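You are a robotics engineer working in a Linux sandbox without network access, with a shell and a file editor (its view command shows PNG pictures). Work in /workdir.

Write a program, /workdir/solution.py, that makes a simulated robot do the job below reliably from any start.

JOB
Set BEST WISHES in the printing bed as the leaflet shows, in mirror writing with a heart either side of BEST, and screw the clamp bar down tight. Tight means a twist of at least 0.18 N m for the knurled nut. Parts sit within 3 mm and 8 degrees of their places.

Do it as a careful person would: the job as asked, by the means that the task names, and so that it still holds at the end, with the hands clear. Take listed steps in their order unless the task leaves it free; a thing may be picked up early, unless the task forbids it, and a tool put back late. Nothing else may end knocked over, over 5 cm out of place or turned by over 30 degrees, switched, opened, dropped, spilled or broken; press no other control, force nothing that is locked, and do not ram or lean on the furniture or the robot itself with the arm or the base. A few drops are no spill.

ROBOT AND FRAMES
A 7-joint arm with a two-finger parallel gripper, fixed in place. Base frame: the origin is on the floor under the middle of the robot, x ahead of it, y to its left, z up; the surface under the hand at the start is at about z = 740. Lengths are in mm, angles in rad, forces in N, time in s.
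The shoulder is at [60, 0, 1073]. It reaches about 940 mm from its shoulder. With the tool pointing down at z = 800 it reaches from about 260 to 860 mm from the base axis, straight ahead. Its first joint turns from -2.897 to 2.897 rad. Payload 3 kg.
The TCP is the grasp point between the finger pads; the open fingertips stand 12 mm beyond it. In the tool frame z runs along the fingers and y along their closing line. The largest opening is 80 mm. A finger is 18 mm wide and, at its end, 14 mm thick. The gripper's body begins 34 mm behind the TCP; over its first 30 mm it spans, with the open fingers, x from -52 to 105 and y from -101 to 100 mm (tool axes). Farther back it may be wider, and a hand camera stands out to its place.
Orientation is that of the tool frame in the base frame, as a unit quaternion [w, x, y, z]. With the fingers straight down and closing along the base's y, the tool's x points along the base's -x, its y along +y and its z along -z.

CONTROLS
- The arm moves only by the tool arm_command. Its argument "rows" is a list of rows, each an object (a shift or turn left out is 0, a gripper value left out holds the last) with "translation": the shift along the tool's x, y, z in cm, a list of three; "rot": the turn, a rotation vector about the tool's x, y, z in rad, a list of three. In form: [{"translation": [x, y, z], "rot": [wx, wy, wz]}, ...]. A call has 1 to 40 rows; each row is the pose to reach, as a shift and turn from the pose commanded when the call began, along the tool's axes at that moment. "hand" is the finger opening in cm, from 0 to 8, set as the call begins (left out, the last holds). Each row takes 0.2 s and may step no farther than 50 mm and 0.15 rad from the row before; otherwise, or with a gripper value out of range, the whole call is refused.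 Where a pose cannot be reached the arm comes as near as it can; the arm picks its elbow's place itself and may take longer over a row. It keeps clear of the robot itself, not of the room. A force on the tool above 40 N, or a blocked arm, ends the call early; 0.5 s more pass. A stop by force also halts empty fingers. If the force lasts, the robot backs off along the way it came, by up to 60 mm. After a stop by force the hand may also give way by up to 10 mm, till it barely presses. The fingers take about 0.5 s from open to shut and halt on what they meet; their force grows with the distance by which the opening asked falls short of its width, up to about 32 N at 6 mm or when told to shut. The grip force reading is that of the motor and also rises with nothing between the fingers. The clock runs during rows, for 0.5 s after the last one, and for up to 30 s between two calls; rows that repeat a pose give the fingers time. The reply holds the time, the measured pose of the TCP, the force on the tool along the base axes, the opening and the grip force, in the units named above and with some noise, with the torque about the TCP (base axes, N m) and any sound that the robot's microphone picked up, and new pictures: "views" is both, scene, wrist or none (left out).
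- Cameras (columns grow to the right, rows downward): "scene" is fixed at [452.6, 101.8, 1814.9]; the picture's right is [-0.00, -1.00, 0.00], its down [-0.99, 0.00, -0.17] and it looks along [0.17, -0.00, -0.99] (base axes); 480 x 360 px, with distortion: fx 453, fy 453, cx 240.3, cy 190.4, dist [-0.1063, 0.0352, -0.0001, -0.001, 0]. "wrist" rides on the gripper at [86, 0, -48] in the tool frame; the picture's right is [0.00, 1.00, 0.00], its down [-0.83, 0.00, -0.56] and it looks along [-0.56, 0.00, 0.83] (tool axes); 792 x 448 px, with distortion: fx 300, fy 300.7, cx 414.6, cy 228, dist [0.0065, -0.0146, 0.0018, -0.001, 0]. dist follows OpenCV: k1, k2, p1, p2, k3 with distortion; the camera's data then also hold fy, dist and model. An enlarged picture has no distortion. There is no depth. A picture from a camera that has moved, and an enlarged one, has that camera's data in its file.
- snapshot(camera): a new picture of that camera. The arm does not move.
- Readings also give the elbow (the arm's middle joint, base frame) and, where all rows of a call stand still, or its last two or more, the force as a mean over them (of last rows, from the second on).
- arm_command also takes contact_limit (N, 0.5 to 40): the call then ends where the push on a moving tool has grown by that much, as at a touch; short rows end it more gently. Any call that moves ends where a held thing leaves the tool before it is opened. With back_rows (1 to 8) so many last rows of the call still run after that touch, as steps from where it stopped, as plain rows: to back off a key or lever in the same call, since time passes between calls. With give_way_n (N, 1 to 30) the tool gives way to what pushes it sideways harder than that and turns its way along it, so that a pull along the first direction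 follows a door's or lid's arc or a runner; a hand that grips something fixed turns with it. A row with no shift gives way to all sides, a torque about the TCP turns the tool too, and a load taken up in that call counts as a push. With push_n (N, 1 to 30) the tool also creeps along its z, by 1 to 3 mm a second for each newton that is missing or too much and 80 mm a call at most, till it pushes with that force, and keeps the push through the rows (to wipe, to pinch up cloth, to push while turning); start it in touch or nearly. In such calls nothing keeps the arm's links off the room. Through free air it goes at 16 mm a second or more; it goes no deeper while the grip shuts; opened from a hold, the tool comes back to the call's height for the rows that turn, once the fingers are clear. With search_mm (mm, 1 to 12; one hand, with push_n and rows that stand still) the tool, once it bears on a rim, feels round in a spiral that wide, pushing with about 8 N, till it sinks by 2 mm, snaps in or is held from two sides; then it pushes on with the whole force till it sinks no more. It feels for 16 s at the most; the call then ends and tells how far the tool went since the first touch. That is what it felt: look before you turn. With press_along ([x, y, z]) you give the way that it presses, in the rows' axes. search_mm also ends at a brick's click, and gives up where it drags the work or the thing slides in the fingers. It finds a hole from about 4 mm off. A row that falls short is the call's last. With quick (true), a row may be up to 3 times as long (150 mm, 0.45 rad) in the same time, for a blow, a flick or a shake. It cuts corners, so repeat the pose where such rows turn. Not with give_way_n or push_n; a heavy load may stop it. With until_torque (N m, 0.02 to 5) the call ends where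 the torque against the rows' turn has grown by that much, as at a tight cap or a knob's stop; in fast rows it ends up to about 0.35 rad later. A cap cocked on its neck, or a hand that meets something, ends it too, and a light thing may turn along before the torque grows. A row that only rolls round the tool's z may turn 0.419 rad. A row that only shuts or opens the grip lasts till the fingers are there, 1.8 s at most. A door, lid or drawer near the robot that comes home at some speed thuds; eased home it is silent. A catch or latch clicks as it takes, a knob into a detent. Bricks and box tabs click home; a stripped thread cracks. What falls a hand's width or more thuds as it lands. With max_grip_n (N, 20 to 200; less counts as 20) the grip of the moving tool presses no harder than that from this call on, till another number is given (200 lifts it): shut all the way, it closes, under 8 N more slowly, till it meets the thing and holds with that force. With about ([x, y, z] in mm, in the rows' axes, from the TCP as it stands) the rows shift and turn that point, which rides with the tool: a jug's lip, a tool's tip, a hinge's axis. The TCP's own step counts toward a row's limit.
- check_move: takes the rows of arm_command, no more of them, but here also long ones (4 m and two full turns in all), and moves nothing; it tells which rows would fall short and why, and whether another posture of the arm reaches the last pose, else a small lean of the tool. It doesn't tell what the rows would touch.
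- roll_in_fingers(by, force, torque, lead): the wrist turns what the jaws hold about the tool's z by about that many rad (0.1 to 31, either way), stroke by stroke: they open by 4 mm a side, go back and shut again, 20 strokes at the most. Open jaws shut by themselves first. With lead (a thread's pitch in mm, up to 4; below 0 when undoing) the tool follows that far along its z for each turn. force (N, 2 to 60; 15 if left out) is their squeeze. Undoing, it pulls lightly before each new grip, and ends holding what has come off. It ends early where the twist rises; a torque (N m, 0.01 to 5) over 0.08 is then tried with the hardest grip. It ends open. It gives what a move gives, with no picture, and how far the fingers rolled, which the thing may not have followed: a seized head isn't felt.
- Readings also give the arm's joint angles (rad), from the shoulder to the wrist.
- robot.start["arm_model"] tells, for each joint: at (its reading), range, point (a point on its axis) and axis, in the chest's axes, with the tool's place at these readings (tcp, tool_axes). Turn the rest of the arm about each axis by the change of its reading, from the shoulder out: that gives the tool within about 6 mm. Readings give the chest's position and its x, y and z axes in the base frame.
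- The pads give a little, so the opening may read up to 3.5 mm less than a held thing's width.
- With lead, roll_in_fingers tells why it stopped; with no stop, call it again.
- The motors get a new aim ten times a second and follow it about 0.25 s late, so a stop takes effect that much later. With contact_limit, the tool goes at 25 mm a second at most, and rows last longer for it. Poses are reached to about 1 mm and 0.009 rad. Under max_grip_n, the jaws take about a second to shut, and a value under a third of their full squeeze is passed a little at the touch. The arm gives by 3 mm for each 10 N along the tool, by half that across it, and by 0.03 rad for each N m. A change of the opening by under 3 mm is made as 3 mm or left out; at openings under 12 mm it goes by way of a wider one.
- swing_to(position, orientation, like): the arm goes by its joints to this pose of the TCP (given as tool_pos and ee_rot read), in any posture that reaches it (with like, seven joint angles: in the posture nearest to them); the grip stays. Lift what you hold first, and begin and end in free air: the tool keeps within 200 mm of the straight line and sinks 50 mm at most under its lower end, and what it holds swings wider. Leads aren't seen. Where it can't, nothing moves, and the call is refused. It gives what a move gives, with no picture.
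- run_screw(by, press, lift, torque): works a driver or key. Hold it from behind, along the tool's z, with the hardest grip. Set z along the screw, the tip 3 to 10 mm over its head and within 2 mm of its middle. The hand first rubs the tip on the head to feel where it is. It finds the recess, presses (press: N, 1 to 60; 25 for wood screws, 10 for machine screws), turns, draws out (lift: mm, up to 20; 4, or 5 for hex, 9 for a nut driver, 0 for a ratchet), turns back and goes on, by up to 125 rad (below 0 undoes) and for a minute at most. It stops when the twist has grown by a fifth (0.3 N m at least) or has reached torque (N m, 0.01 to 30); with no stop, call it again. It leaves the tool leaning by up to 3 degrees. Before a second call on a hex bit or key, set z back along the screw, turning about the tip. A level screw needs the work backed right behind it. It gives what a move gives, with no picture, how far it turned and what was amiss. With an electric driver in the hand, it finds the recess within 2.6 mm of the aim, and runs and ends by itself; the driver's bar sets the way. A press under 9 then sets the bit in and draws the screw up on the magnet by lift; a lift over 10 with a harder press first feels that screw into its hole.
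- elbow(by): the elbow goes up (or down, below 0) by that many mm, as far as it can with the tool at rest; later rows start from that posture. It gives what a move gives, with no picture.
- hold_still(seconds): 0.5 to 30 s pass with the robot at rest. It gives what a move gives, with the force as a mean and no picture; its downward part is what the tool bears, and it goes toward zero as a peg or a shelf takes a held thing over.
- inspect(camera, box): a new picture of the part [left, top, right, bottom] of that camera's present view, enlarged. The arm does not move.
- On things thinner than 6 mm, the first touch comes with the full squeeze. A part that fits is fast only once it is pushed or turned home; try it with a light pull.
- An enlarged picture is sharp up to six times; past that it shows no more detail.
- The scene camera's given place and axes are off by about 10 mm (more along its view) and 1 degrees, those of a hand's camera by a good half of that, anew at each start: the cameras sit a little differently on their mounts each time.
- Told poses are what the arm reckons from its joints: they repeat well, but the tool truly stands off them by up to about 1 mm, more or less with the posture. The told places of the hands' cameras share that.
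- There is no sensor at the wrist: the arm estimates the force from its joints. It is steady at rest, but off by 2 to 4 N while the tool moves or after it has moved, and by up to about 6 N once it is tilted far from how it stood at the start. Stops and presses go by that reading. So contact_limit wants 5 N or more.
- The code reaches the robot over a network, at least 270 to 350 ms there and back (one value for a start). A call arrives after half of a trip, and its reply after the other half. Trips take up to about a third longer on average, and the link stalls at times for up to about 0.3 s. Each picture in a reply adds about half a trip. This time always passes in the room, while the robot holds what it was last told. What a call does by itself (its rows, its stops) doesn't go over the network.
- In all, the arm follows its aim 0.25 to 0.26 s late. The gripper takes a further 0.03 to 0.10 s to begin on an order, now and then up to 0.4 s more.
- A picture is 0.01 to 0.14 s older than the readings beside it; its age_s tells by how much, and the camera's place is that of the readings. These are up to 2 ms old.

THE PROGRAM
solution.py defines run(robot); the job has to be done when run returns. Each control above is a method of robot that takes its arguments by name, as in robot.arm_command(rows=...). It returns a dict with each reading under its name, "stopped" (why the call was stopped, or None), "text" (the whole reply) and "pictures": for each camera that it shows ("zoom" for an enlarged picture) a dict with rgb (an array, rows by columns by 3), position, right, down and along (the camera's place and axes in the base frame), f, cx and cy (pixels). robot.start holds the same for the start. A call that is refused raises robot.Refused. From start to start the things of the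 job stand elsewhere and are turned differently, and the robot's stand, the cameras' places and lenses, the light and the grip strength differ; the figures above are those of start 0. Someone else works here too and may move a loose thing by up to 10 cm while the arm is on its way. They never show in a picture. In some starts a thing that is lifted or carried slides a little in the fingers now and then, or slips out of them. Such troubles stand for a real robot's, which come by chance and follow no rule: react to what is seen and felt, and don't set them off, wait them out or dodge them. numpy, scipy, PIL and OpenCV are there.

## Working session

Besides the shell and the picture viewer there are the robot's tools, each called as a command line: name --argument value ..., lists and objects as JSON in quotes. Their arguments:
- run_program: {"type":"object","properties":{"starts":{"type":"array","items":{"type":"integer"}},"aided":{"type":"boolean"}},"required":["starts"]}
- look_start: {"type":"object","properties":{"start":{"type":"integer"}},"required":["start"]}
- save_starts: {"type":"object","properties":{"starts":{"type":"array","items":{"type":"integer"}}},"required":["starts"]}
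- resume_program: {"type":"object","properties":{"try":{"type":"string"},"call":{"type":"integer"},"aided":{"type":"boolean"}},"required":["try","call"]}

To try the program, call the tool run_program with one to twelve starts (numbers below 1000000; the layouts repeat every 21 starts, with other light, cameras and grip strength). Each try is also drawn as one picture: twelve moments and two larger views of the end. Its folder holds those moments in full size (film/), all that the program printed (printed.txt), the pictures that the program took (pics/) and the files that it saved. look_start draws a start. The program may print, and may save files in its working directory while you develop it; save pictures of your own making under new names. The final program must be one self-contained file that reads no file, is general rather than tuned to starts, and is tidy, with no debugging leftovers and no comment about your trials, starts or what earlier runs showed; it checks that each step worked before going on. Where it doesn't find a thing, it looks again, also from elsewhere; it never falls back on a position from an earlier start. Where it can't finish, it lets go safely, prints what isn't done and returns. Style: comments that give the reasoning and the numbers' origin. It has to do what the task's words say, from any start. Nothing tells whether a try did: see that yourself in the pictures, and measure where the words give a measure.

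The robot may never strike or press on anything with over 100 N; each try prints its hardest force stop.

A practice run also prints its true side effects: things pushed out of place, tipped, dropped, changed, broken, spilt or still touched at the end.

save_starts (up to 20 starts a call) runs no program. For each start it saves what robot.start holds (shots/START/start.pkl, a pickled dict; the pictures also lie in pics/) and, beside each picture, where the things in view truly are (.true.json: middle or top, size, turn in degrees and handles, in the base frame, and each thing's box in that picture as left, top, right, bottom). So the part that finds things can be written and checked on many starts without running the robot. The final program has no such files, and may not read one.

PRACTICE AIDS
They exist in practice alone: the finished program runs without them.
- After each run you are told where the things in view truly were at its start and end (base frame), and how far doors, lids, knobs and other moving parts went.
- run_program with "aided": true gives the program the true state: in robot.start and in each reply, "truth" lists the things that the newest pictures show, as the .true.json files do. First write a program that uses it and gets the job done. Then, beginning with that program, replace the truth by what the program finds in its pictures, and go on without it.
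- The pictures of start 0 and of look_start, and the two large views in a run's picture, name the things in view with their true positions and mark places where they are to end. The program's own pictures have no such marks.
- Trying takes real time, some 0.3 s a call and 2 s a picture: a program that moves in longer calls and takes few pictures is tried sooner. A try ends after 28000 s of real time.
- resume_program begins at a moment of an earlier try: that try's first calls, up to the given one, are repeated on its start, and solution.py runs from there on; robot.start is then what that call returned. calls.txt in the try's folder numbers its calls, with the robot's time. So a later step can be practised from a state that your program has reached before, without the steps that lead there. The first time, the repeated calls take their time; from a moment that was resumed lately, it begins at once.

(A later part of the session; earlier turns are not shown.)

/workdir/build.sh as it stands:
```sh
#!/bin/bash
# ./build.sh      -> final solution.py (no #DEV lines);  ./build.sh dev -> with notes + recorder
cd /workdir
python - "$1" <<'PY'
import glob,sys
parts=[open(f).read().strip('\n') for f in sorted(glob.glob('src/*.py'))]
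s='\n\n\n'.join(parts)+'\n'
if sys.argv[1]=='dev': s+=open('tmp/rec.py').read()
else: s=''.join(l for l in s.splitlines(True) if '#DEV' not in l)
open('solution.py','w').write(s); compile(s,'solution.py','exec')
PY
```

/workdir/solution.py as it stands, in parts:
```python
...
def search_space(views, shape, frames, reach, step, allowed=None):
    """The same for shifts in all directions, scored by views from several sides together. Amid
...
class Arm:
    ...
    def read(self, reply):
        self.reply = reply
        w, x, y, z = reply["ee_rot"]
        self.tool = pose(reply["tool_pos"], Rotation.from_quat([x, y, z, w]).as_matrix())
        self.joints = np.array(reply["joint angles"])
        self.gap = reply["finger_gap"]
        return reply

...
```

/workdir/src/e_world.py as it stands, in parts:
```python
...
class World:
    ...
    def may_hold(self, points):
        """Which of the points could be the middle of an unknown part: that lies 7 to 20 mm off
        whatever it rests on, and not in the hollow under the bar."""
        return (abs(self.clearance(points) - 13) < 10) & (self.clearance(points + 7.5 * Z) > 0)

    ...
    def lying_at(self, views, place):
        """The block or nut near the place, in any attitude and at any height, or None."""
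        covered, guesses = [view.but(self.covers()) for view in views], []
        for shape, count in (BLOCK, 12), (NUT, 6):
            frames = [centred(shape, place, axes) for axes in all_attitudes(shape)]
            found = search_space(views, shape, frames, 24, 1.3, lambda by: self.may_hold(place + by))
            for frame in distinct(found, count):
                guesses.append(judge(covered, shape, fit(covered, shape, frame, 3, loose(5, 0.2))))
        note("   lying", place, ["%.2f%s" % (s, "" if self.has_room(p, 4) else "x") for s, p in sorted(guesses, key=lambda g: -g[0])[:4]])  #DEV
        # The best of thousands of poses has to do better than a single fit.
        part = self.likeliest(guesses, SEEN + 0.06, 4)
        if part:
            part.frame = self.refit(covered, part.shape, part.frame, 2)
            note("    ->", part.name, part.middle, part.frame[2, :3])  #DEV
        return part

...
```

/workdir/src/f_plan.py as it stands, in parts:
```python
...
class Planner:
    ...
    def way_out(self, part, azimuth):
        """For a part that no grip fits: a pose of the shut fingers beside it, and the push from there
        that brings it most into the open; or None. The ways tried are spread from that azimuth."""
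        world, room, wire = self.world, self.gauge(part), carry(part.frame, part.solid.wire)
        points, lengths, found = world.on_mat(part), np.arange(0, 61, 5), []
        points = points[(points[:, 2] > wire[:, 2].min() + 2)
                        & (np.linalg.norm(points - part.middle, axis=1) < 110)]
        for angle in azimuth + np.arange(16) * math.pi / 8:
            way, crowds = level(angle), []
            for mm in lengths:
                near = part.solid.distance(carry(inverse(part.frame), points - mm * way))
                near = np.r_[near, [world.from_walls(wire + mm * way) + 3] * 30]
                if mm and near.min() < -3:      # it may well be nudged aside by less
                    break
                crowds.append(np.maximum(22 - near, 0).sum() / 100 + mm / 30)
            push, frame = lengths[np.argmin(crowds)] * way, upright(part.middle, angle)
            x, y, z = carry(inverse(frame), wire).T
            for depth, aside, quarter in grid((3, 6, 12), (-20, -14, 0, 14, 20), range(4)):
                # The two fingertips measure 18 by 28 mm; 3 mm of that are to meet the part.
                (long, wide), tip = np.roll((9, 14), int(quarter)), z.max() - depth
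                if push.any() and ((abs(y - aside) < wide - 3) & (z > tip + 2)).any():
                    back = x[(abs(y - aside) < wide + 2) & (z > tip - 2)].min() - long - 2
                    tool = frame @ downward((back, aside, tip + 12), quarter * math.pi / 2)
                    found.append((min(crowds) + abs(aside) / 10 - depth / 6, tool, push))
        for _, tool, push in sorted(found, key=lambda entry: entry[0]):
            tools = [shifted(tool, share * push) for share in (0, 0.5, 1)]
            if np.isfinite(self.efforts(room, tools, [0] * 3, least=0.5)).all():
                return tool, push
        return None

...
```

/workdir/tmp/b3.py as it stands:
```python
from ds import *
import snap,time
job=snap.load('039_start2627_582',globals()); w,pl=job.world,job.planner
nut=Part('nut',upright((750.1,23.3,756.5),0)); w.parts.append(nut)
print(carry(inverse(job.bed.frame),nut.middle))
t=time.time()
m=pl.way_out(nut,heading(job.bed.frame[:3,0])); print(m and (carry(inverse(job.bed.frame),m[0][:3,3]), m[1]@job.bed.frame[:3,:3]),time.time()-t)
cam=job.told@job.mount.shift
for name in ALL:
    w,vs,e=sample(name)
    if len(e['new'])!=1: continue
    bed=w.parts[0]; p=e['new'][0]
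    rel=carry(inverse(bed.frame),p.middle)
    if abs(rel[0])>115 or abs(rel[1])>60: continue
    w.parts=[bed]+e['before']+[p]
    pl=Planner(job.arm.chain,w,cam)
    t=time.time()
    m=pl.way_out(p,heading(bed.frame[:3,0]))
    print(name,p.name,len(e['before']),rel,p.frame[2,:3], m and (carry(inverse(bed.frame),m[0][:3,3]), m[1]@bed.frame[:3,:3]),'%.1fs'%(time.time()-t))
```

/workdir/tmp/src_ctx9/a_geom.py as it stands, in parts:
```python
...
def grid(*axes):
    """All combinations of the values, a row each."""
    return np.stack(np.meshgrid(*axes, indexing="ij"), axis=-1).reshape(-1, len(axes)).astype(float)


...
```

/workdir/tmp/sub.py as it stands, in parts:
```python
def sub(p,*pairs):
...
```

```bash
cd /workdir/tmp && cat > e1.py <<'EOF'
from sub import sub
sub('f_plan.py',
('''        """For a part that no grip fits: a pose of the shut fingers beside it, and the push from there
        that brings it most into the open; or None. The ways tried are spread from that azimuth."""''',
'''        """For a part that no grip fits: a pose of the shut fingers beside it, and the push that
        brings it most into the open; or None. The ways tried are spread from that azimuth."""'''),
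('grid((3, 6, 12), (-20, -14, 0, 14, 20), range(4))','grid((3, 6, 12), range(-24, 25, 3), range(4))'))
sub('e_world.py',
('''            found = search_space(views, shape, frames, 24, 1.3, lambda by: self.may_hold(place + by))
''','''            found = search_space(views, shape, frames, 24, 1.3,
                                 lambda shifts: self.may_hold(place + shifts))
'''))
EOF
python3 e1.py && python3 b3.py | head -12; cd .. && ./build.sh && awk 'length>100' solution.py; grep -n -i "rake" solution.py; cat src/a_geom.py src/b_parts.py
```

```text
[77.23 34.24 15.42]
(array([55.04, 56.43, 31.43]), array([ 4.62, -1.91, -0.  ])) 3.434602737426758
2227_0072 B 1 [-43.     1.78  20.4 ] [ 0.89  0.44 -0.05] (array([-16.22,   1.78,  34.54]), array([-10.  ,   0.  ,   0.01])) 0.1s
2227_0145 E 2 [72.2  10.3  20.83] [-0.89 -0.44 -0.08] (array([ 49.55, -12.37,  35.47]), array([31.82, 31.82, -0.05])) 0.1s
2227_0203 S 3 [ 14.82 -33.99  26.44] [ 0.01 -0.87  0.5 ] (array([ 14.85, -56.04,  43.1 ]), array([ 0., 10., -0.])) 0.1s
2227_0259 T 4 [-78.91 -25.13  23.22] [ 0. -0.  1.] (array([-62.18,  -8.41,  40.24]), array([-17.68, -17.68,   0.03])) 0.1s
2227_0316 heart 5 [ 4.18 -1.82 20.52] [-0.9   0.43 -0.06] (array([31.99, -1.81, 34.74]), array([-60.  ,   0.  ,   0.09])) 0.1s
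2227_0387 W 6 [51.82  5.09 24.69] [ 0.01 -0.97  0.26] (array([26.69,  5.76, 38.21]), array([23.1 , -9.57, -0.02])) 0.1s
2227_0428 W 6 [ 34.73 -16.13  33.24] [ 0.01 -0.    1.  ] None 0.0s
2227_0489 I 7 [  1.76 -35.57  25.92] [1. 0. 0.] None 0.0s
2227_0532 I 7 [49.92 -3.91 19.86] [ 0.01  0.98 -0.2 ] (array([16.35, 10.01, 36.12]), array([ 9.24, -3.83, -0.01])) 0.1s
2227_0664 S 8 [-16.98 -30.05  26.04] [-1.    0.01  0.02] (array([  2.12, -49.14,  34.8 ]), array([-3.54,  3.54,  0.  ])) 0.1s
"""Sets BEST WISHES in the printing bed and screws the clamp bar down.

The hand's camera is calibrated on the bed, and every part is found by fitting its shape to the
edges in the pictures. Each part is looked at again before it is taken, while it is held and once
it is seated. A step that doesn't work is a setback: the table is surveyed anew and the job goes
on from what shows. A part that can't go straight to its seat is set down and gripped anew.
"""

import collections
import contextlib
import copy
import functools
import heapq
import itertools
import math

import cv2
import numpy as np
from numpy.lib.stride_tricks import sliding_window_view
from scipy.optimize import least_squares
from scipy.spatial.transform import Rotation

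# ---------------------------------------------------------------------------
# Poses: 4 x 4 matrices, mm and rad, in the base frame unless named otherwise.
# ---------------------------------------------------------------------------

X, Y, Z = np.eye(3)


def turn(vector):
    """Rotation matrix of a rotation vector."""
    return cv2.Rodrigues(np.asarray(vector, float))[0]


def turn_vector(matrix):
    return Rotation.from_matrix(matrix[:3, :3]).as_rotvec()


def pose(place=(0, 0, 0), axes=None):
    out = np.eye(4)
    out[:3, 3] = place
    if axes is not None:
        out[:3, :3] = axes
    return out


def inverse(frame):
    return pose(-frame[:3, :3].T @ frame[:3, 3], frame[:3, :3].T)


def carry(frame, points):
    """Points given in a frame, as seen from outside it."""
    return np.asarray(points, float) @ frame[:3, :3].T + frame[:3, 3]


def shifted(frame, by):
    return pose(frame[:3, 3] + by, frame[:3, :3])


def nudged(frame, step):
    """The frame shifted by step[:3] and turned about its own origin by step[3:]."""
    return pose(frame[:3, 3] + step[:3], turn(step[3:]) @ frame[:3, :3])


def difference(a, b):
    """The step by which b has to be nudged to become a."""
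    return np.r_[(a - b)[:3, 3], turn_vector(a[:3, :3] @ b[:3, :3].T)]


def apart(a, b):
    """Distance and angle between two poses."""
    cosine = (np.trace(a[:3, :3].T @ b[:3, :3]) - 1) / 2
    return np.linalg.norm(a[:3, 3] - b[:3, 3]), math.acos(np.clip(cosine, -1, 1))


def unit(vectors):
    vectors = np.asarray(vectors, float)
    return vectors / np.maximum(np.linalg.norm(vectors, axis=-1, keepdims=True), 1e-12)


def heading(vector):
    return math.atan2(vector[1], vector[0])


def level(angle):
    return np.array([math.cos(angle), math.sin(angle), 0.0])


def wrap(angle):
    return (angle + math.pi) % (2 * math.pi) - math.pi


def grid(*axes):
    """All combinations of the values, a row each."""
    return np.stack(np.meshgrid(*axes, indexing="ij"), axis=-1).reshape(-1, len(axes)).astype(float)


def squared(matrix):
    """The rotation nearest to a matrix of rounded axes."""
    u, _, vt = np.linalg.svd(matrix)
    return u @ vt


def upright(place, angle):
    return pose(place, turn(Z * angle))


def span(low, high, step):
    """Evenly spread values from low to high, both included, at most step apart."""
    return np.linspace(low, high, max(2, math.ceil((high - low) / step) + 1))


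# ---------------------------------------------------------------------------
# Shapes: unions of convex prisms.
# ---------------------------------------------------------------------------

PLAIN, LIGHT, DARK = 0, 1, -1       # a prism's shade, where it is known beside its neighbours


def box(xs, ys, zs, shade=PLAIN):
    return [(xs[0], ys[0]), (xs[1], ys[0]), (xs[1], ys[1]), (xs[0], ys[1])], *zs, 2, shade


def disc(x, radius, zs, shade=PLAIN, sides=24):
    angles = np.arange(sides) * 2 * math.pi / sides
    return np.c_[x + radius * np.cos(angles), radius * np.sin(angles)], *zs, 2, shade


def ridge(middle, width, zs, chamfer, ends, axis, shade):
    """A bar along x (axis 0) or y (axis 1) with both upper edges chamfered."""
    w, (low, top) = width / 2, zs
    section = np.array([(-w, low), (w, low), (w, top - chamfer), (w - chamfer, top),
                        (chamfer - w, top), (-w, top - chamfer)]) + (middle, 0)
    return (section if axis == 0 else section[:, ::-1]), *ends, axis, shade


class Shape:
    """A rigid thing, for drawing its edges, casting rays at it and keeping clear of it.
    A prism is (corners of its section, low end, high end, axis, shade); the section's two
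    coordinates are those that follow the axis in the round x, y, z."""

    def __init__(self, prisms):
        sides = max(len(outline) for outline, *_ in prisms) + 2
        self.planes = np.zeros((len(prisms), sides, 4), np.float32)
        self.planes[:, :, 3] = -1e6          # padding: a plane that holds everything
        self.shades = np.array([prism[4] for prism in prisms])
        edges = []
        for index, (outline, low, high, axis, _) in enumerate(prisms):
            count, spokes = len(outline), outline - np.mean(outline, axis=0)
            outline = np.asarray(outline)[np.argsort(np.arctan2(spokes[:, 1], spokes[:, 0]))]
            ends = [np.roll(np.c_[np.full(count, h), outline], axis, axis=1) for h in (low, high)]
            along = np.eye(3)[axis]
            normals = unit(np.cross(np.roll(ends[0], -1, axis=0) - ends[0], along))
            self.planes[index, :count] = np.c_[normals, -np.sum(normals * ends[0], axis=1)]
            self.planes[index, count:count + 2] = [[*-along, low], [*along, -high]]
            for i in range(count):
                j = (i + 1) % count
                edges += [(ends[0][i], ends[0][j], normals[i], -along),
                          (ends[1][i], ends[1][j], normals[i], along),
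                          (ends[0][i], ends[1][i], normals[i - 1], normals[i])]
        self.edges = np.array(edges, float)
        self.corners = np.unique(self.edges[:, 0], axis=0)
        self.middle = (self.corners.min(axis=0) + self.corners.max(axis=0)) / 2
        self.radius = np.linalg.norm(self.corners - self.middle, axis=1).max()

    def along_edges(self, chosen, spacing):
        a, b = self.edges[chosen, 0], self.edges[chosen, 1]
        counts = np.maximum(np.linalg.norm(b - a, axis=1) // spacing, 1).astype(int)
        edge = np.repeat(np.arange(len(a)), counts)
        share = (np.arange(len(edge)) - (np.cumsum(counts) - counts)[edge] + 0.5) / counts[edge]
        return a[edge] + share[:, None] * (b - a)[edge], unit(b - a)[edge]

    def wire(self):
        """Points on all edges, closer together than a finger is thick, at most one in 3 mm."""
        points = np.vstack([self.corners, self.along_edges(slice(None), 5)[0]])
        return points[np.unique(np.round(points / 3), axis=0, return_index=True)[1]]

    def cast(self, eye, targets):
        """Along rays from eye (0) through targets (1): where the first prism is met, and which."""
        normals = self.planes[..., :3].transpose(1, 0, 2)
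        rate = normals @ (targets - eye).T.astype(np.float32)
        rate[np.abs(rate) < 1e-9] = 1e-9
        at = -(normals @ eye + self.planes[..., 3].T).astype(np.float32)[..., None] / rate
        enter = np.where(rate < 0, at, -np.inf).max(axis=0)
        leave = np.where(rate > 0, at, np.inf).min(axis=0)
        enter[(enter >= leave) | (leave < 0)] = np.inf
        first = enter.min(axis=0)
        return first, np.where(np.isfinite(first), enter.argmin(axis=0), -1)

    def distance(self, points):
        """Distance of points from the shape (a little short near corners), below 0 inside."""
        planes = self.planes.transpose(1, 0, 2)
        reach = planes[..., :3] @ points.T.astype(np.float32) + planes[..., 3:]
        return reach.max(axis=0).min(axis=0)

    def outline(self, eye, spacing):
        """Points and directions of the edges that show from eye, and how the shade steps across
        them. Creases within a dark prism don't show."""
        a, _, one, other = self.edges.transpose(1, 0, 2)
        faces = np.sum((eye - a) * one, axis=1) > 0, np.sum((eye - a) * other, axis=1) > 0
        sharp = np.sum(one * other, axis=1) < 0.8
        points, along = self.along_edges((faces[0] != faces[1]) | (faces[0] & sharp), spacing)
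        across = 0.2 * unit(np.cross(along, points - eye))
        depth, hit = self.cast(eye, np.vstack([points, points + across, points - across]))
        count = len(points)
        seen = depth[:count] > 1 - 0.3 / np.linalg.norm(points - eye, axis=1)
        left, right = np.where(hit < 0, PLAIN, self.shades[hit])[count:].reshape(2, count)
        keep = seen & ((left != DARK) | (right != DARK))
        step = (left - right) // 2 * (left * right < 0)
        return points[keep], along[keep], step[keep]
# ---------------------------------------------------------------------------
# The things of the job. Sizes come from fitting these shapes to enlarged pictures. Each frame
# has its origin in the middle of the underside, with z up.
# ---------------------------------------------------------------------------

# The bed: x runs along the rows, to the right as seen from the robot; y points away from it.
PLATE, PITCH, ROW, STUD, SPACER_TOP, STUD_TOP = 8.0, 19.62, 32.65, 89.45, 17.7, 31.0
BED = Shape(
    [box((-110, 110), (-54, 54), (1, PLATE - 0.1), LIGHT)]
    + [ridge(side * y, 5.8, (PLATE - 0.1, 17.9), 1.9, (-62.2, 62.2), 0, DARK)
       for side in (-1, 1) for y in (16.1, 49.2)]
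    + [ridge(k * PITCH, 2.3, (PLATE - 0.1, 16.8), 0.8, ends, 1, DARK)
       for ends in ((-49.2, -16.1), (16.1, 49.2)) for k in range(-3, 4)]
    + [disc(side * STUD, radius, zs, LIGHT, 12) for side in (-1, 1)
       for radius, zs in ((9.1, (PLATE - 0.1, SPACER_TOP)), (3, (SPACER_TOP, STUD_TOP)))])

# A block: a long foot and a body whose top bears the glyph, 2 mm proud and upright along y.
FOOT_TOP, BODY_TOP, GLYPH_TOP = 9.8, 30.0, 32.0
BLOCK = Shape([box((-8, 8), (-13, 13), (0, FOOT_TOP)), box((-8, 8), (-9, 9), (FOOT_TOP, BODY_TOP))])

# All that a block may fill: with its glyph, and 0.4 mm for the error of a fit.
WHOLE_BLOCK = Shape([box((-8.4, 8.4), (-13.4, 13.4), (0, FOOT_TOP + 0.4)),
                     box((-8.4, 8.4), (-9.4, 9.4), (0, GLYPH_TOP))])

# Outlines of the glyphs as one reads them, in 0.1 mm; "/" begins a hole. N, O and R are spares.
# Both broad sides of a letter's block bear it again in print, readable and smaller.
GLYPHS = {
    "heart": "0,-61 -9,-46 -50,-6 -63,12 -64,30 -58,46 -43,58 -28,60 -12,55 0,42 12,55 28,60 "
             "43,58 58,46 64,30 63,12 50,-6 9,-46",
    "B": "-60,68 -60,-68 20,-68 42,-62 55,-48 60,-30 53,-7 33,3 47,14 53,32 47,54 33,65 12,68 / "
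         "-31,47 10,47 23,40 23,22 10,13 -31,13 / -31,-9 14,-9 30,-19 30,-37 14,-47 -31,-47",
    "E": "-56,68 -56,-68 56,-68 56,-46 -26,-46 -26,-11 47,-11 47,12 -26,12 -26,46 52,46 52,68",
    "H": "-59,68 -59,-68 -29,-68 -29,-11 29,-11 29,-68 59,-68 59,68 29,68 29,13 -29,13 -29,68",
    "I": "-14,68 -14,-68 14,-68 14,68",
    "S": "-22,68 -38,61 -50,46 -52,30 -47,11 -38,1 -21,-7 19,-17 27,-24 26,-37 12,-46 -12,-46 "
         "-23,-40 -30,-27 -57,-30 -52,-46 -38,-61 -18,-69 15,-69 41,-60 52,-48 57,-34 56,-17 "
         "48,-1 30,10 -14,21 -23,29 -21,41 -5,47 16,44 26,31 52,35 48,51 34,64 17,69",
    "T": "-58,68 -58,46 -14,46 -14,-68 14,-68 14,46 58,46 58,68",
    "W": "-65,68 -41,-68 -14,-68 0,24 15,-68 42,-68 65,68 43,68 29,-28 12,68 -12,68 -29,-28 -43,68",
    "N": "-58,68 -58,-68 -32,-68 -32,33 25,-68 58,-68 58,68 32,68 32,-32 -26,68",
    "O": "-14,69 -36,61 -55,43 -66,12 -66,-12 -57,-41 -40,-59 -14,-69 14,-69 40,-59 57,-41 "
         "66,-12 66,12 55,43 36,61 14,69 / -7,46 7,46 25,38 37,14 37,-14 25,-37 7,-46 -7,-46 "
         "-25,-37 -37,-14 -37,14 -25,38",
    "R": "-63,68 -63,-68 -33,-68 -33,-16 -2,-16 30,-68 63,-68 26,-11 46,0 56,16 56,41 42,61 "
         "18,68 / -33,46 10,46 26,34 26,18 12,5 -33,5",
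}
PRINT_MIDDLE, PRINT_WIDE = 20.3, 0.72
PRINT_HIGH = np.array([0.52 if name == "W" else 0.72 for name in GLYPHS])

# A nut: its collar, its knurled head and its hole. The bar: its plate, its rib and its two holes.
NUT = Shape([disc(0, 8.2, (0, 4), LIGHT), disc(0, 13.1, (4, 14), LIGHT),
             disc(0, 3.3, (13, 14.02), DARK, 12)])
BAR = Shape([box((-106, 106), (-22, 22), (0, 5)), box((-49.5, 49.5), (-5.65, 5.65), (5, 17))]
            + [disc(side * STUD, 3.6, (4, 5.02), DARK, 12) for side in (-1, 1)])

# The cutting mat, with its origin on its top, and the leaflet that leans back from its far edge.
MAT_HALF, MAT_THICK = np.array([430.0, 170.0]), 8.0
MAT = Shape([box((-MAT_HALF[0], MAT_HALF[0]), (-MAT_HALF[1], MAT_HALF[1]), (-MAT_THICK, 0))])
LEAFLET_HALF, LEAFLET_DEEP, LEAFLET_HIGH = 210.5, 151.0, 262.0
LEAFLET = Shape([([(0, 0), (LEAFLET_DEEP, 0), (LEAFLET_DEEP, LEAFLET_HIGH)],
                  -LEAFLET_HALF, LEAFLET_HALF, 0, PLAIN)])
LEAFLET_ON_MAT = pose((0, 176.5, -MAT_THICK))
MAT_TOP = 740.0 + MAT_THICK         # the task gives the table's height

# The hand camera's lens in the tool's frame, as the task gives it.
NOMINAL_CAMERA = pose((86, 0, -48),
                      squared(np.array([(0, 1, 0), (-0.83, 0, -0.56), (-0.56, 0, 0.83)]).T))

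SHAPES = {"bed": BED, "bar": BAR, "nut": NUT}
HALF_TURN = pose(axes=turn(Z * math.pi))


class Part:
    """A loose thing. A block's name is its glyph, or None while that hasn't been read.
    Its seat is None until it is home in the bed."""

    def __init__(self, name, frame):
        self.name, self.frame, self.seat = name, frame, None
        self.shape, self.solid = SHAPES.get(name, BLOCK), SHAPES.get(name, WHOLE_BLOCK)

    @property
    def middle(self):
        return carry(self.frame, self.shape.middle)

    @property
    def corners(self):
        return carry(self.frame, self.solid.corners)


def hand_shape(gap, camera=None):
    """The gripper in the tool's frame, after the task's figures and side views of it. With the
    pose of the camera's lens in that frame, the camera (a 22 mm cube) and the wrist are added."""
    prisms = []
    for side in (-1, 1):
        inner = gap / 2
        prisms.append(box((-9, 9), (side * inner, side * (inner + 14)), (-8, 12)))
        root = np.array([(0, -8), (14, -8), (26, -24), (26, -36), (0, -36)]) + (inner, 0)
        prisms.append((root * (side, 1), -10.5, 10.5, 0, PLAIN))
    prisms.append(([(-34, -19), (-34, 19), (-100, 33), (-100, -33)], -103, 103, 1, PLAIN))
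    prisms.append(box((-53, -28), (-17, 17), (-100, -49)))
    if camera is not None:
        cube, y = carry(camera, [(0, 13, -1), (0, -13, -1), (0, -13, -25)]), camera[1, 3]
        prisms.append(([*cube[:, [2, 0]], (-120, 35), (-100, 25)], y - 14, y + 14, 1, PLAIN))
        prisms += [disc(0, 55, (-260, -100), sides=8), disc(0, 90, (-170, -115), sides=12)]
    return Shape(prisms)
```

```bash
cd /workdir && cat src/c_view.py src/d_arm.py
```

```text
# ---------------------------------------------------------------------------
# Pictures, and fitting shapes to the edges in them.
# ---------------------------------------------------------------------------

FAINT = 0.08    # a relative step of brightness that is as likely grain as an edge


class Mount:
    """How the hand's camera truly sits against its told place; shared by all its pictures."""

    def __init__(self):
        self.shift = np.eye(4)


class View:
    """An undistorted picture. Covers are the (shape, pose) pairs that may hide things in it."""

    def __init__(self, image, told, f, centre, mount, covers=()):
        self.image, self.told, self.f, self.centre = image, told, f, np.asarray(centre, float)
        self.mount, self.covers = mount, list(covers)
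        self.heeded = np.ones(image.shape[:2], np.float32)      # 0 where edges are accounted for
        self.blurred = functools.cache(
            lambda level: cv2.GaussianBlur(image, (0, 0), 0.7 * 2 ** level))

    @classmethod
    def of(cls, picture, mount, covers=()):
        rgb, f, centre = picture["rgb"], picture["f"], (picture["cx"], picture["cy"])
        if "dist" in picture:
            lens = np.array([[f, 0, centre[0]], [0, picture["fy"], centre[1]], [0, 0, 1]])
            plain = lens.copy()
            plain[1, 1] = f
            rgb = cv2.undistort(rgb, lens, np.array(picture["dist"]), None, plain)
        axes = squared(np.array([picture["right"], picture["down"], picture["along"]]).T)
        image = rgb.astype(np.float32) + 12     # contrasts are ratios; this tames grain in the dark
        return cls(image, pose(picture["position"], axes), f, centre, mount, covers)

    @property
    def camera(self):
        return self.told @ self.mount.shift

    @property
    def eye(self):
        return self.camera[:3, 3]

    def project(self, points):
        seen = carry(inverse(self.camera), points)
        return seen[..., :2] / np.maximum(seen[..., 2:], 1e-3) * self.f + self.centre

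    def scale(self, point):
        """Pixels for each mm at that point."""
        return self.f / max((point - self.eye) @ self.camera[:3, 2], 1.0)

    @property
    def mat_scale(self):
        """Pixels for each mm in the picture's middle, at half a block's height above the mat."""
        return self.scale(self.on_level(np.array(self.image.shape[1::-1]) / 2, MAT_TOP + 15))

    def on_level(self, pixels, height):
        """Where the pixels' rays meet a height."""
        flat = (np.asarray(pixels, float) - self.centre) / self.f
        rays = np.concatenate([flat, np.ones_like(flat[..., :1])], axis=-1) @ self.camera[:3, :3].T
        return self.eye + rays * (height - self.eye[2]) / np.minimum(rays[..., 2:], -1e-3)

    def pick(self, pixels, blur=1.0):
        """Colours at a two-way array of pixels, smoothed over about blur pixels."""
        pixels = pixels.astype(np.float32)
        image = self.blurred(max(0, round(math.log2(max(blur, 1)))))
        return cv2.remap(image, pixels[..., 0], pixels[..., 1], cv2.INTER_LINEAR,
                         borderMode=cv2.BORDER_REPLICATE)

    def shows(self, points, border=3):
        """Which points are in the picture and behind none of the covers."""
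        pixels, eye = self.project(points), self.eye
        size = np.array(self.image.shape[1::-1])
        shown = ((pixels > border) & (pixels < size - 1 - border)).all(axis=1)
        rays = unit(points - eye)
        for shape, frame in self.covers:
            middle = carry(frame, shape.middle) - eye
            near = shown & (middle @ middle - (rays @ middle) ** 2 < shape.radius ** 2)
            if near.any():
                back = inverse(frame)
                shown[near] = shape.cast(carry(back, eye), carry(back, points[near]))[0] > 0.995
        return shown

    def slopes(self):
        """Relative steps of each colour over two pixels, to the right and downward."""
        return [cv2.Sobel(np.log(self.image), -1, dx, 1 - dx, scale=0.25) * self.heeded[..., None]
                for dx in (1, 0)]

    def rays(self):
        """For each pixel, the point on its ray that lies 100 mm ahead."""
        pixels = np.indices(self.image.shape[:2])[::-1].transpose(1, 2, 0)
        flat = (pixels - self.centre) / self.f
        return carry(self.camera, 100 * np.dstack([flat, np.ones(flat.shape[:2])]))

    def but(self, covers):
        """The same picture with more covers."""
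        other = copy.copy(self)
        other.covers = self.covers + list(covers)
        return other

    def aimed(self, point, radius, step, along=None):
        """The picture as a camera at the same place would take it that looks along a direction
        (at the point, if none is given) and shows so much around the point, step mm a pixel."""
        along = unit(point - self.eye) if along is None else along
        right = unit(np.cross(self.camera[:3, 1], along))
        camera = pose(self.eye, np.c_[right, np.cross(along, right), along])
        seen, half = carry(inverse(camera), point), math.ceil(radius / step)
        image = np.zeros((2 * half + 1, 2 * half + 1, 3), np.float32)
        other = View(image, camera, seen[2] / step, half - seen[:2] / step, Mount(), self.covers)
        pixels = self.project(other.rays()).astype(np.float32)
        image[:] = self.pick(pixels, 0.7 * step * self.scale(point))
        other.heeded = cv2.remap(self.heeded, pixels[..., 0], pixels[..., 1], cv2.INTER_NEAREST)
        return other


def visible_edges(view, shape, frame, spacing):
    """The shape's edge points that the view shows: in space, in the picture, their normals there
    and the step of shade along these."""
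    points, along, step = shape.outline(carry(inverse(frame), view.eye), spacing)
    points, along = carry(frame, points), along @ frame[:3, :3].T
    keep = view.shows(points)
    points, pixels = points[keep], view.project(points[keep])
    tangents = unit(view.project(points + 0.1 * along[keep]) - pixels)
    return points, pixels, tangents[:, ::-1] * (1, -1), step[keep]


def find_edges(view, pixels, normals, steps, reach):
    """For each point: how far along its normal the picture's edge lies (within reach pixels), and
    how clear it is, from 0 to 1. Edges that run another way or step the wrong way don't count."""
    pace = max(1.0, reach / 5)
    count = math.ceil(reach / pace) + 2
    offsets = np.arange(-count, count + 1) * pace
    line = pixels[:, None] + offsets[:, None] * normals[:, None]
    aside = pace * (normals[:, ::-1] * (1, -1))[:, None]
    before, middle, after = (view.pick(line + k * aside, pace) for k in (-1, 0, 1))
    profile = (before + middle + after) / 3
    across, along = profile[:, 2:] - profile[:, :-2], (after - before)[:, 1:-1]
    strength = np.linalg.norm(across, axis=2)
    strength[across.sum(axis=2) * steps[:, None] < 0] = 0
    left, centre, right = strength[:, :-2], strength[:, 1:-1], strength[:, 2:]
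    across, along = (np.linalg.norm(slope / profile[:, 1:-1], axis=2) for slope in (across, along))
    clear = np.maximum(across - 1.5 * along, 0)[:, 1:-1]
    clear = (centre > left) * (centre >= right) * clear / (clear + FAINT)
    bend = np.minimum(2 * (left + right) - 4 * centre, -1e-6)    # a parabola through each peak
    offsets = offsets[2:-2] + pace * (left - right) / bend
    best = (clear * np.exp(-0.5 * (offsets / (reach + 0.5)).clip(-3, 3) ** 2)).argmax(axis=1)
    rows = np.arange(len(pixels))
    return offsets[rows, best].clip(-2 * reach, 2 * reach), clear[rows, best]


def spacing_of(shape):
    """Enough edge points for a steady fit, whatever the size."""
    return max(1.5, shape.radius / 30)


def support(views, shape, frame):
    """How well the pictures bear out the shape's edges at that pose, from 0 to 1."""
    total, count = 0.0, 0
    for view in views:
        points, pixels, normals, steps = visible_edges(view, shape, frame, spacing_of(shape))
        if len(points):
            slack = max(1.0, 0.5 * view.scale(points.mean(axis=0)))
            offsets, clear = find_edges(view, pixels, normals, steps, 1.5 * slack)
            total += np.sum(clear * np.exp(-0.5 * (offsets / slack) ** 2))
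            count += len(points)
    return total / max(count, 30)


def loose(shift, tilt, axes=np.eye(3)):
    """Weights for what is known of a pose: its spreads along and about some axes."""
    both = np.kron(np.eye(2), axes)
    spread = np.r_[np.broadcast_to(shift, 3), np.broadcast_to(tilt, 3)]
    return both @ np.diag(spread ** -2.0) @ both.T


def fit(views, shape, frame, reach, known, calibrate=False):
    """The pose near frame at which the shape's edges lie on those in the pictures: robust least
    squares, looking reach mm far at first and half as far each time. With calibrate, the camera's
    mount is fitted along with it."""
    first, mount = frame, views[0].mount
    # The task gives the mount as off by some 6 mm and 0.6 degrees; without calibrate it is fixed.
    weights = np.zeros((12, 12))
    weights[:6, :6], weights[6:, 6:] = known, loose(8, 0.015) * (1 if calibrate else 1e12)
    was = np.eye(4) if calibrate else mount.shift
    reaches = [reach / 1.6 ** k for k in range(12) if reach / 1.6 ** k > 0.7]
    for reach in reaches + [0.7, 0.6]:
        rates, misses, clears, slacks = [], [], [], []
        for view in views:
            points, pixels, normals, steps = visible_edges(view, shape, frame, spacing_of(shape))
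            if len(points) < 8:
                continue
            camera, scale = view.camera, view.scale(points.mean(axis=0))
            offsets, clear = find_edges(view, pixels, normals, steps, max(reach * scale, 1.5))
            seen = carry(inverse(camera), points)
            side = np.c_[normals, -np.sum(normals * (pixels - view.centre), axis=1) / view.f]
            way = side @ camera[:3, :3].T
            levers = np.cross(points - frame[:3, 3], way), np.cross(seen, side)
            rates.append(np.c_[way, levers[0], -side, -levers[1]])
            misses.append(offsets * seen[:, 2] / view.f)
            # Neighbouring points err alike: a picture counts as 20 points good to 0.2 mm.
            clears.append(clear * 20 / 0.2 ** 2 / max(len(points), 20))
            slacks.append(np.full(len(points), max(reach / 2.5, 0.5 / scale)))
        if not rates:
            break
        rates, misses, clears, slacks = map(np.concatenate, (rates, misses, clears, slacks))
        gone = np.r_[difference(frame, first), difference(mount.shift, was)]
        step, slack = np.zeros(12), 4.0
        for _ in range(6):
            left = (misses - rates @ step) / (slack * slacks)
            trust = clears / (1 + left ** 2) / max(reach, 1) ** 2
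            step = np.linalg.solve(rates.T * trust @ rates + weights,
                                   rates.T * trust @ misses - weights @ gone)
            slack = max(slack / 2, 1)
        frame = nudged(frame, step[:6])
        if calibrate:
            mount.shift = mount.shift @ nudged(np.eye(4), step[6:])
    return frame


def edge_layers(view):
    """How clear a thin edge is at each pixel, for twelve directions of its normal."""
    right, down = view.slopes()
    angles = np.arange(12) * math.pi / 12
    across = np.array([np.linalg.norm(math.cos(angle) * right + math.sin(angle) * down, axis=2)
                       for angle in angles])
    layers = []
    for angle, step, along in zip(angles, across, np.roll(across, 6, axis=0)):
        # A soft shadow is as steep two pixels aside; a true edge isn't.
        way = round(2 * math.sin(angle)), round(2 * math.cos(angle))
        aside = np.minimum(np.roll(step, way, (0, 1)), np.roll(step, (-way[0], -way[1]), (0, 1)))
        clear = np.maximum(step - 2.5 * along - aside, 0)
        layers.append(clear / (clear + FAINT))
    return layers


def matches(view, shape, frames, half, step, along=None):
    """How well each pose's edges meet the picture's, at all shifts of up to half steps (of step mm)
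    across the line of sight or across the direction along. Gives the shifts' two axes, too."""
    middle = np.mean([carry(frame, shape.middle) for frame in frames], axis=0)
    pool = 3 if step * view.scale(middle) > 4 else 1
    small = view.aimed(middle, 1.5 * shape.radius + (half + 3) * step, step / pool, along)
    square, layers = np.ones((3, 3)), []
    for layer in edge_layers(small):
        exact = cv2.dilate(layer, np.ones((pool, pool)))[::pool, ::pool]
        near = cv2.dilate(exact, square)    # an edge one or two steps off still counts, for less
        layers.append(np.pad(0.35 * exact + 0.45 * near + 0.2 * cv2.dilate(near, square), half + 1))
    windows = sliding_window_view(np.array(layers), (2 * half + 1,) * 2, axis=(1, 2))
    scores = []
    for frame in frames:
        _, pixels, normals, _ = visible_edges(small, shape, frame, 2 * spacing_of(shape))
        layer = np.round(np.arctan2(normals[:, 1], normals[:, 0]) * 12 / math.pi).astype(int) % 12
        column, row = np.round(pixels / pool).astype(int).T + 1
        # The 40 keeps poses that show few edges from winning by luck.
        scores.append(windows[layer, row, column].sum(axis=0).T / (len(pixels) + 40))
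    return scores, small.camera[:3, :2]


def search(view, shape, frames, reach, step, along=None):
    """Each pose at its best shift of up to reach mm in one view: (score, pose), best first."""
    half, found = math.ceil(reach / step), []
    scores, axes = matches(view, shape, frames, half, step, along)
    for frame, score in zip(frames, scores):
        steps = np.array(np.unravel_index(score.argmax(), score.shape)) - half
        found.append((score.max(), shifted(frame, step * axes @ steps)))
    return sorted(found, key=lambda entry: -entry[0])


def search_space(views, shape, frames, reach, step, allowed=None):
    """The same for shifts in all directions, scored by views from several sides together. Amid
    clutter, a wrong pose may well meet the edges in one picture, but hardly in all.
    The function allowed picks out the shifts that come into question."""
    half, found = math.ceil(reach / step), []
    steps = grid(*[range(-half, half + 1)] * 3)
    lengths = np.linalg.norm(steps, axis=1)
    steps = steps[np.argsort(lengths)[:np.sum(lengths <= half)]]    # of equals, the least wins
    steps = steps[allowed(step * steps)] if allowed else steps
    scores, axes = zip(*(matches(view, shape, frames, half, step) for view in views))
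    cells = [(np.round(steps @ pair).astype(int) + half) @ (2 * half + 1, 1) for pair in axes]
    for frame, *each in zip(frames, *scores):
        total = sum(score.take(cell) for score, cell in zip(each, cells))
        found.append((total.max(), shifted(frame, step * steps[total.argmax()])))
    return sorted(found, key=lambda entry: -entry[0])


@functools.cache
def glyph_sheets():
    """The glyphs as bitmaps 24 mm wide with 0.1 mm to a pixel."""
    sheets = np.zeros((len(GLYPHS), 241, 241), np.uint8)
    for sheet, text in zip(sheets, GLYPHS.values()):
        rings = [np.array([pair.split(",") for pair in ring.split()], np.int32) + 120
                 for ring in text.split("/")]
        cv2.fillPoly(sheet, rings, 1)
    return sheets.astype(np.float32)


def glyph_ink(right, up):
    """Ink at these places (a row each, mm from the middle) for each glyph (a column each)."""
    column, row = (np.clip(np.round(10 * mm + 120), 0, 240).astype(int) for mm in (right, up))
    return glyph_sheets()[np.arange(len(GLYPHS)), row, column]


def misprint(views, frame):
    """How badly the ink that shows on a block at that pose agrees with each glyph (mean square;
    a row each, the second column for the block turned round), and the mm² of its top and of its
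    printed sides that this rests on."""
    errors, whole, areas = np.zeros((len(GLYPHS), 2)), 0.0, np.zeros(2)
    for view in views:
        middle = carry(frame, (0, 0, 21))
        step = max(0.3, 0.7 / view.scale(middle))
        small = view.aimed(middle, 18, step)
        size, back = small.image.shape[0], inverse(frame)
        eye, targets = carry(back, small.eye), carry(back, small.rays().reshape(-1, 3))
        hits = eye + np.minimum(BLOCK.cast(eye, targets)[0], 1e3)[:, None] * (targets - eye)
        x, y, z = hits.T
        shown = view.shows(carry(frame, hits))
        # The faces count up to 0.8 mm from their rims, where the blur begins.
        wall = shown & (z > FOOT_TOP + 1.5) & (z < BODY_TOP - 1)
        top = shown & (abs(z - BODY_TOP) < 0.01) & (abs(x) < 7.3) & (abs(y) < 8.3)
        side = wall & (abs(abs(y) - 9) < 0.01) & (abs(x) < 7.2)
        flank = wall & (abs(abs(x) - 8) < 0.01) & (abs(y) < 8.2)
        light, (seen, mask) = small.image[..., 1].ravel(), np.zeros((2, size * size))
        for face in (top, side, flank):
            if face.sum() * step ** 2 > 25:
                # Ink has about 0.3 of the bare wood's brightness, the shade beside it over 0.8.
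                wood = np.percentile(light[face], 92)
                if face is flank:       # it may lie in deep shade, so only strokes under 5 mm count
                    wood = cv2.morphologyEx((light * face).reshape(size, size), cv2.MORPH_CLOSE,
                                            np.ones((int(5 / step) | 1,) * 2)).ravel()[face]
                seen[face] = np.clip((0.85 - light[face] / wood) / 0.5, 0, 1)
                mask[face] = step ** 2
        drawn = np.zeros((size * size, len(GLYPHS), 2), np.float32)
        for height in np.linspace(BODY_TOP, GLYPH_TOP, 4) if eye[2] > GLYPH_TOP else ():
            rays = targets - eye
            raised = eye + rays * (height - eye[2]) / np.minimum(rays, -1e-6)[:, 2:]
            mirrored = [glyph_ink(-way * raised[:, :1], way * raised[:, 1:2]) for way in (1, -1)]
            drawn = np.maximum(drawn, np.dstack(mirrored))
        printed = glyph_ink((-np.sign(y) * x)[side, None] / PRINT_WIDE,
                            (z[side, None] - PRINT_MIDDLE) / PRINT_HIGH)
        drawn[side, 1:] = printed[:, 1:, None]      # the hearts have no print
        rows, columns = np.nonzero(mask.reshape(size, size)[2:-2, 2:-2])
        seen = seen.reshape(size, size)[rows + 2, columns + 2, None]
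        slack, squares = range(-2, 3) if step < 0.4 else range(-1, 2), []
        for blur in (1.0, 2.0):     # the cameras differ in sharpness
            soft = cv2.GaussianBlur(drawn.reshape(size, size, -1), (0, 0), blur)
            squares += [np.sum((soft[rows + 2 + down, columns + 2 + right] - seen) ** 2, axis=0)
                        for down in slack for right in slack]
        errors += np.min(squares, axis=0).reshape(-1, 2)
        whole += len(rows)
        areas = np.maximum(areas, [mask[top].sum(), mask[side].sum()])
    return errors / max(whole, 1), areas


def busyness(view):
    """For each pixel, how far sharp edges run in all directions within a block's size of it.
    Blocks give 0.25 and more, the mat's grid under 0.09."""
    right, down = (cv2.GaussianBlur(slope, (0, 0), 0.7) for slope in view.slopes())
    size = np.sum(right ** 2 + down ** 2, axis=2)
    weight = size / (size ** 2 + 0.2 ** 4)
    xx, xy, yy = (cv2.GaussianBlur(np.sum(a * b, axis=2) * weight, (0, 0), 8 * view.mat_scale)
                  for a, b in ((right, right), (right, down), (down, down)))
    return ((xx + yy) / 2 - np.hypot((xx - yy) / 2, xy)) * view.mat_scale


def spots(view, height):
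    """The places at that height that are as busy as a block or a nut, the busiest first."""
    busy = busyness(view)
    peak = busy == cv2.dilate(busy, np.ones((int(24 * view.mat_scale) | 1,) * 2))
    rows, columns = np.nonzero(peak & (busy > 0.11))
    order = np.argsort(-busy[rows, columns])
    return view.on_level(np.c_[columns, rows][order], height)
# ---------------------------------------------------------------------------
# The arm: its kinematics, and moves given as poses in the base frame.
# ---------------------------------------------------------------------------

DOWN = np.diag([-1.0, 1.0, -1.0])   # fingers down, camera on the side of the robot
JOINT_MARGIN = 0.07                 # rad kept from the end of each joint's range
LEAST_BEND = 0.74                   # the elbow is stretched at 0.47; this keeps 7 mm of reach


def downward(place, angle):
    """The tool's pose with the fingers down, turned by an angle about the vertical."""
    return upright(place, angle) @ pose(axes=DOWN)


class Setback(Exception):
    """A step didn't work; it can be tried again after a new look."""


class Chain:
    """The arm's joints after robot.start["arm_model"], for many postures at once."""

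    def __init__(self, start):
        model = start["arm_model"]
        chest = pose(start["chest position"], np.array(start["chest axes"]).T)
        self.at = np.array(model["at"])
        self.low, self.high = np.array(model["range"]).T + [[JOINT_MARGIN], [-JOINT_MARGIN]]
        self.low[3] = LEAST_BEND
        self.points = carry(chest, model["point"])
        self.axes = unit(model["axis"]) @ chest[:3, :3].T
        self.tool = chest @ pose(model["tcp"], squared(np.array(model["tool_axes"]).T))
        self.cross = np.cross(np.eye(3), self.axes[:, None])

    def forward(self, joints):
        """The tool's poses, and a point on each joint's axis with that axis."""
        angle = (np.atleast_2d(joints) - self.at)[..., None, None]
        links = np.tile(np.eye(4), (len(angle), 7, 1, 1))
        links[..., :3, :3] += (np.sin(angle) * self.cross
                               + (1 - np.cos(angle)) * (self.cross @ self.cross))
        links[..., :3, 3] = self.points - np.einsum("njab,jb->nja", links[..., :3, :3], self.points)
        for j in range(1, 7):
            links[:, j] = links[:, j - 1] @ links[:, j]
        points = np.einsum("njab,jb->nja", links[..., :3, :3], self.points) + links[..., :3, 3]
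        axes = np.einsum("njab,jb->nja", links[..., :3, :3], self.axes)
        return links[:, 6] @ self.tool, points, axes

    def step(self, joints, goals, wish):
        """One least-squares step toward the goals, with the spare freedom spent on wish.
        Also gives the error before the step: 300 mm count as much as 1 rad."""
        tools, points, axes = self.forward(joints)
        twist = Rotation.from_matrix(goals[:, :3, :3] @ tools[:, :3, :3].transpose(0, 2, 1))
        error = np.c_[(goals - tools)[:, :3, 3] / 300, twist.as_rotvec()]
        rates = np.concatenate([np.cross(axes, tools[:, None, :3, 3] - points) / 300, axes], axis=2)
        solver = rates @ np.linalg.inv(rates.transpose(0, 2, 1) @ rates + 1e-4 * np.eye(6))
        move = wish + np.einsum("njk,nk->nj", solver, error - np.einsum("njk,nj->nk", rates, wish))
        move /= np.maximum(np.abs(move).max(axis=1, keepdims=True) / 0.4, 1)
        return joints + move, np.linalg.norm(error, axis=1)

    def solve(self, goals):
        """Postures with the elbow up for these poses, and how strained each is (inf: none)."""
        goals = np.asarray(goals)
        joints = np.tile([0, 0.6, 0, 1.8, 0, 0.8, 0.0], (len(goals), 1))
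        joints[:, 0] = np.arctan2(goals[:, 1, 3], goals[:, 0, 3] - self.points[0, 0])
        rest = self.forward(joints)[0][:, :3, :3].transpose(0, 2, 1) @ goals[:, :3, :3]
        roll = np.arctan2(rest[:, 1, 0] - rest[:, 0, 1], rest[:, 0, 0] + rest[:, 1, 1])
        middle = (self.low[6] + self.high[6]) / 2
        joints[:, 6] = wrap(roll - middle) + middle
        for count in range(30):
            wish = 0.5 * (np.maximum(self.low + 0.25 - joints, 0)
                          - np.maximum(joints - self.high + 0.25, 0))
            wish[:, 2] -= 0.25 * joints[:, 2]
            joints, error = self.step(joints, goals, wish * (count < 24))
            joints = np.clip(joints, self.low, self.high)
        room = np.minimum(joints - self.low, self.high - joints)
        strain = np.maximum(0.3 - room, 0).sum(axis=1) * 3 + 0.3 * np.abs(joints[:, 2])
        return joints, np.where(error < 0.003, strain, np.inf)

    def follow(self, joints, path):
        """The postures along a path of close poses, moving the joints least as the robot does;
        None if a joint would run out of its range."""
        joints, out = np.array([joints], float), []
        low = np.minimum(self.low - 0.04, joints[0] - 0.02)
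        high = np.maximum(self.high + 0.04, joints[0] + 0.02)
        for goal in path:
            for _ in range(3):
                joints, error = self.step(joints, goal[None], 0 * joints)
            if error[0] > 0.005 or (joints < low).any() or (joints > high).any():
                return None
            out.append(joints[0])
        return np.array(out)


def between(a, b, reach=45.0, angle=0.135):
    """Poses on the straight way from a to b (b included), at most this far apart; a row may
    step 50 mm and 0.15 rad."""
    twist = turn_vector(b[:3, :3] @ a[:3, :3].T)
    way = np.r_[b[:3, 3] - a[:3, 3], twist]
    count = max(1, math.ceil(np.linalg.norm(way[:3]) / reach),
                math.ceil(np.linalg.norm(twist) / angle))
    return [nudged(a, way * k / count) for k in range(1, count + 1)]


def through(poses, **pace):
    return [p for a, b in zip(poses, poses[1:]) for p in between(a, b, **pace)]


class Arm:
    """Sends poses as rows. Rows count from the commanded pose, which the robot doesn't tell
    and which its sticking joints miss by up to 1 mm, so a Kalman filter keeps track of it."""

    SCATTER = np.diag([0.5 ** 2] * 3 + [0.004 ** 2] * 3)    # half the task's 1 mm and 0.009 rad

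    def __init__(self, robot):
        self.robot = robot
        self.chain = Chain(robot.start)
        self.read(robot.start)
        self.aim, self.doubt = self.tool, self.SCATTER

    def read(self, reply):
        self.reply = reply
        w, x, y, z = reply["ee_rot"]
        self.tool = pose(reply["tool_pos"], Rotation.from_quat([x, y, z, w]).as_matrix())
        self.joints = np.array(reply["joint angles"])
        self.gap = reply["finger_gap"]
        return reply

    def restart(self, reply):
        """After a stop or one of the robot's own motions, the command is the measured pose."""
        self.read(reply)
        self.aim, self.doubt = self.tool, 3 * self.SCATTER
        return reply

    def run(self, path, **options):
        """Goes through poses that are a row apart. Gives the reason of a stop, or None."""
        path = list(path)
        while path:
            # A call has 40 rows at most, and its turns have to stay under half a circle.
            count = 1
            while count < min(len(path), 40) and apart(self.aim, path[count])[1] < 2.8:
                count += 1
            part, path = path[:count], path[count:]
            steps = [inverse(self.aim) @ goal for goal in part]
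            rows = [{"translation": (step[:3, 3] / 10).tolist(), "rot": turn_vector(step).tolist()}
                    for step in steps]
            reply = self.read(self.robot.arm_command(rows=rows, **options))
            if reply["stopped"] or apart(self.tool, part[-1])[0] > 8:
                self.restart(reply)
                return reply["stopped"] or "the arm fell short"
            guarded = "contact_limit" in options or "until_torque" in options
            self.track(part[-1], settled=not (path or guarded))
        return None

    def track(self, goal, settled):
        """Only a pose measured at the end of a free move tells something of the command."""
        spread = np.eye(6)
        spread[:3, 3:] = np.cross(goal[:3, 3] - self.aim[:3, 3], np.eye(3))
        self.aim = goal
        self.doubt = spread @ self.doubt @ spread.T + 0.01 * self.SCATTER
        if settled:
            gain = self.doubt @ np.linalg.inv(self.doubt + self.SCATTER)
            miss = np.r_[(self.tool - goal)[:3, 3], turn_vector(self.tool[:3, :3] @ goal[:3, :3].T)]
            self.aim = nudged(goal, gain @ miss)
            self.doubt = self.doubt - gain @ self.doubt
```

```bash
cd /workdir && ./build.sh dev && cat tmp/drop6.py >> solution.py && python3 -c "import ast;ast.parse(open('solution.py').read())"; df -h /workdir | tail -1
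```

```text
/dev/vda        252G  4.9G   77G   6% /
```

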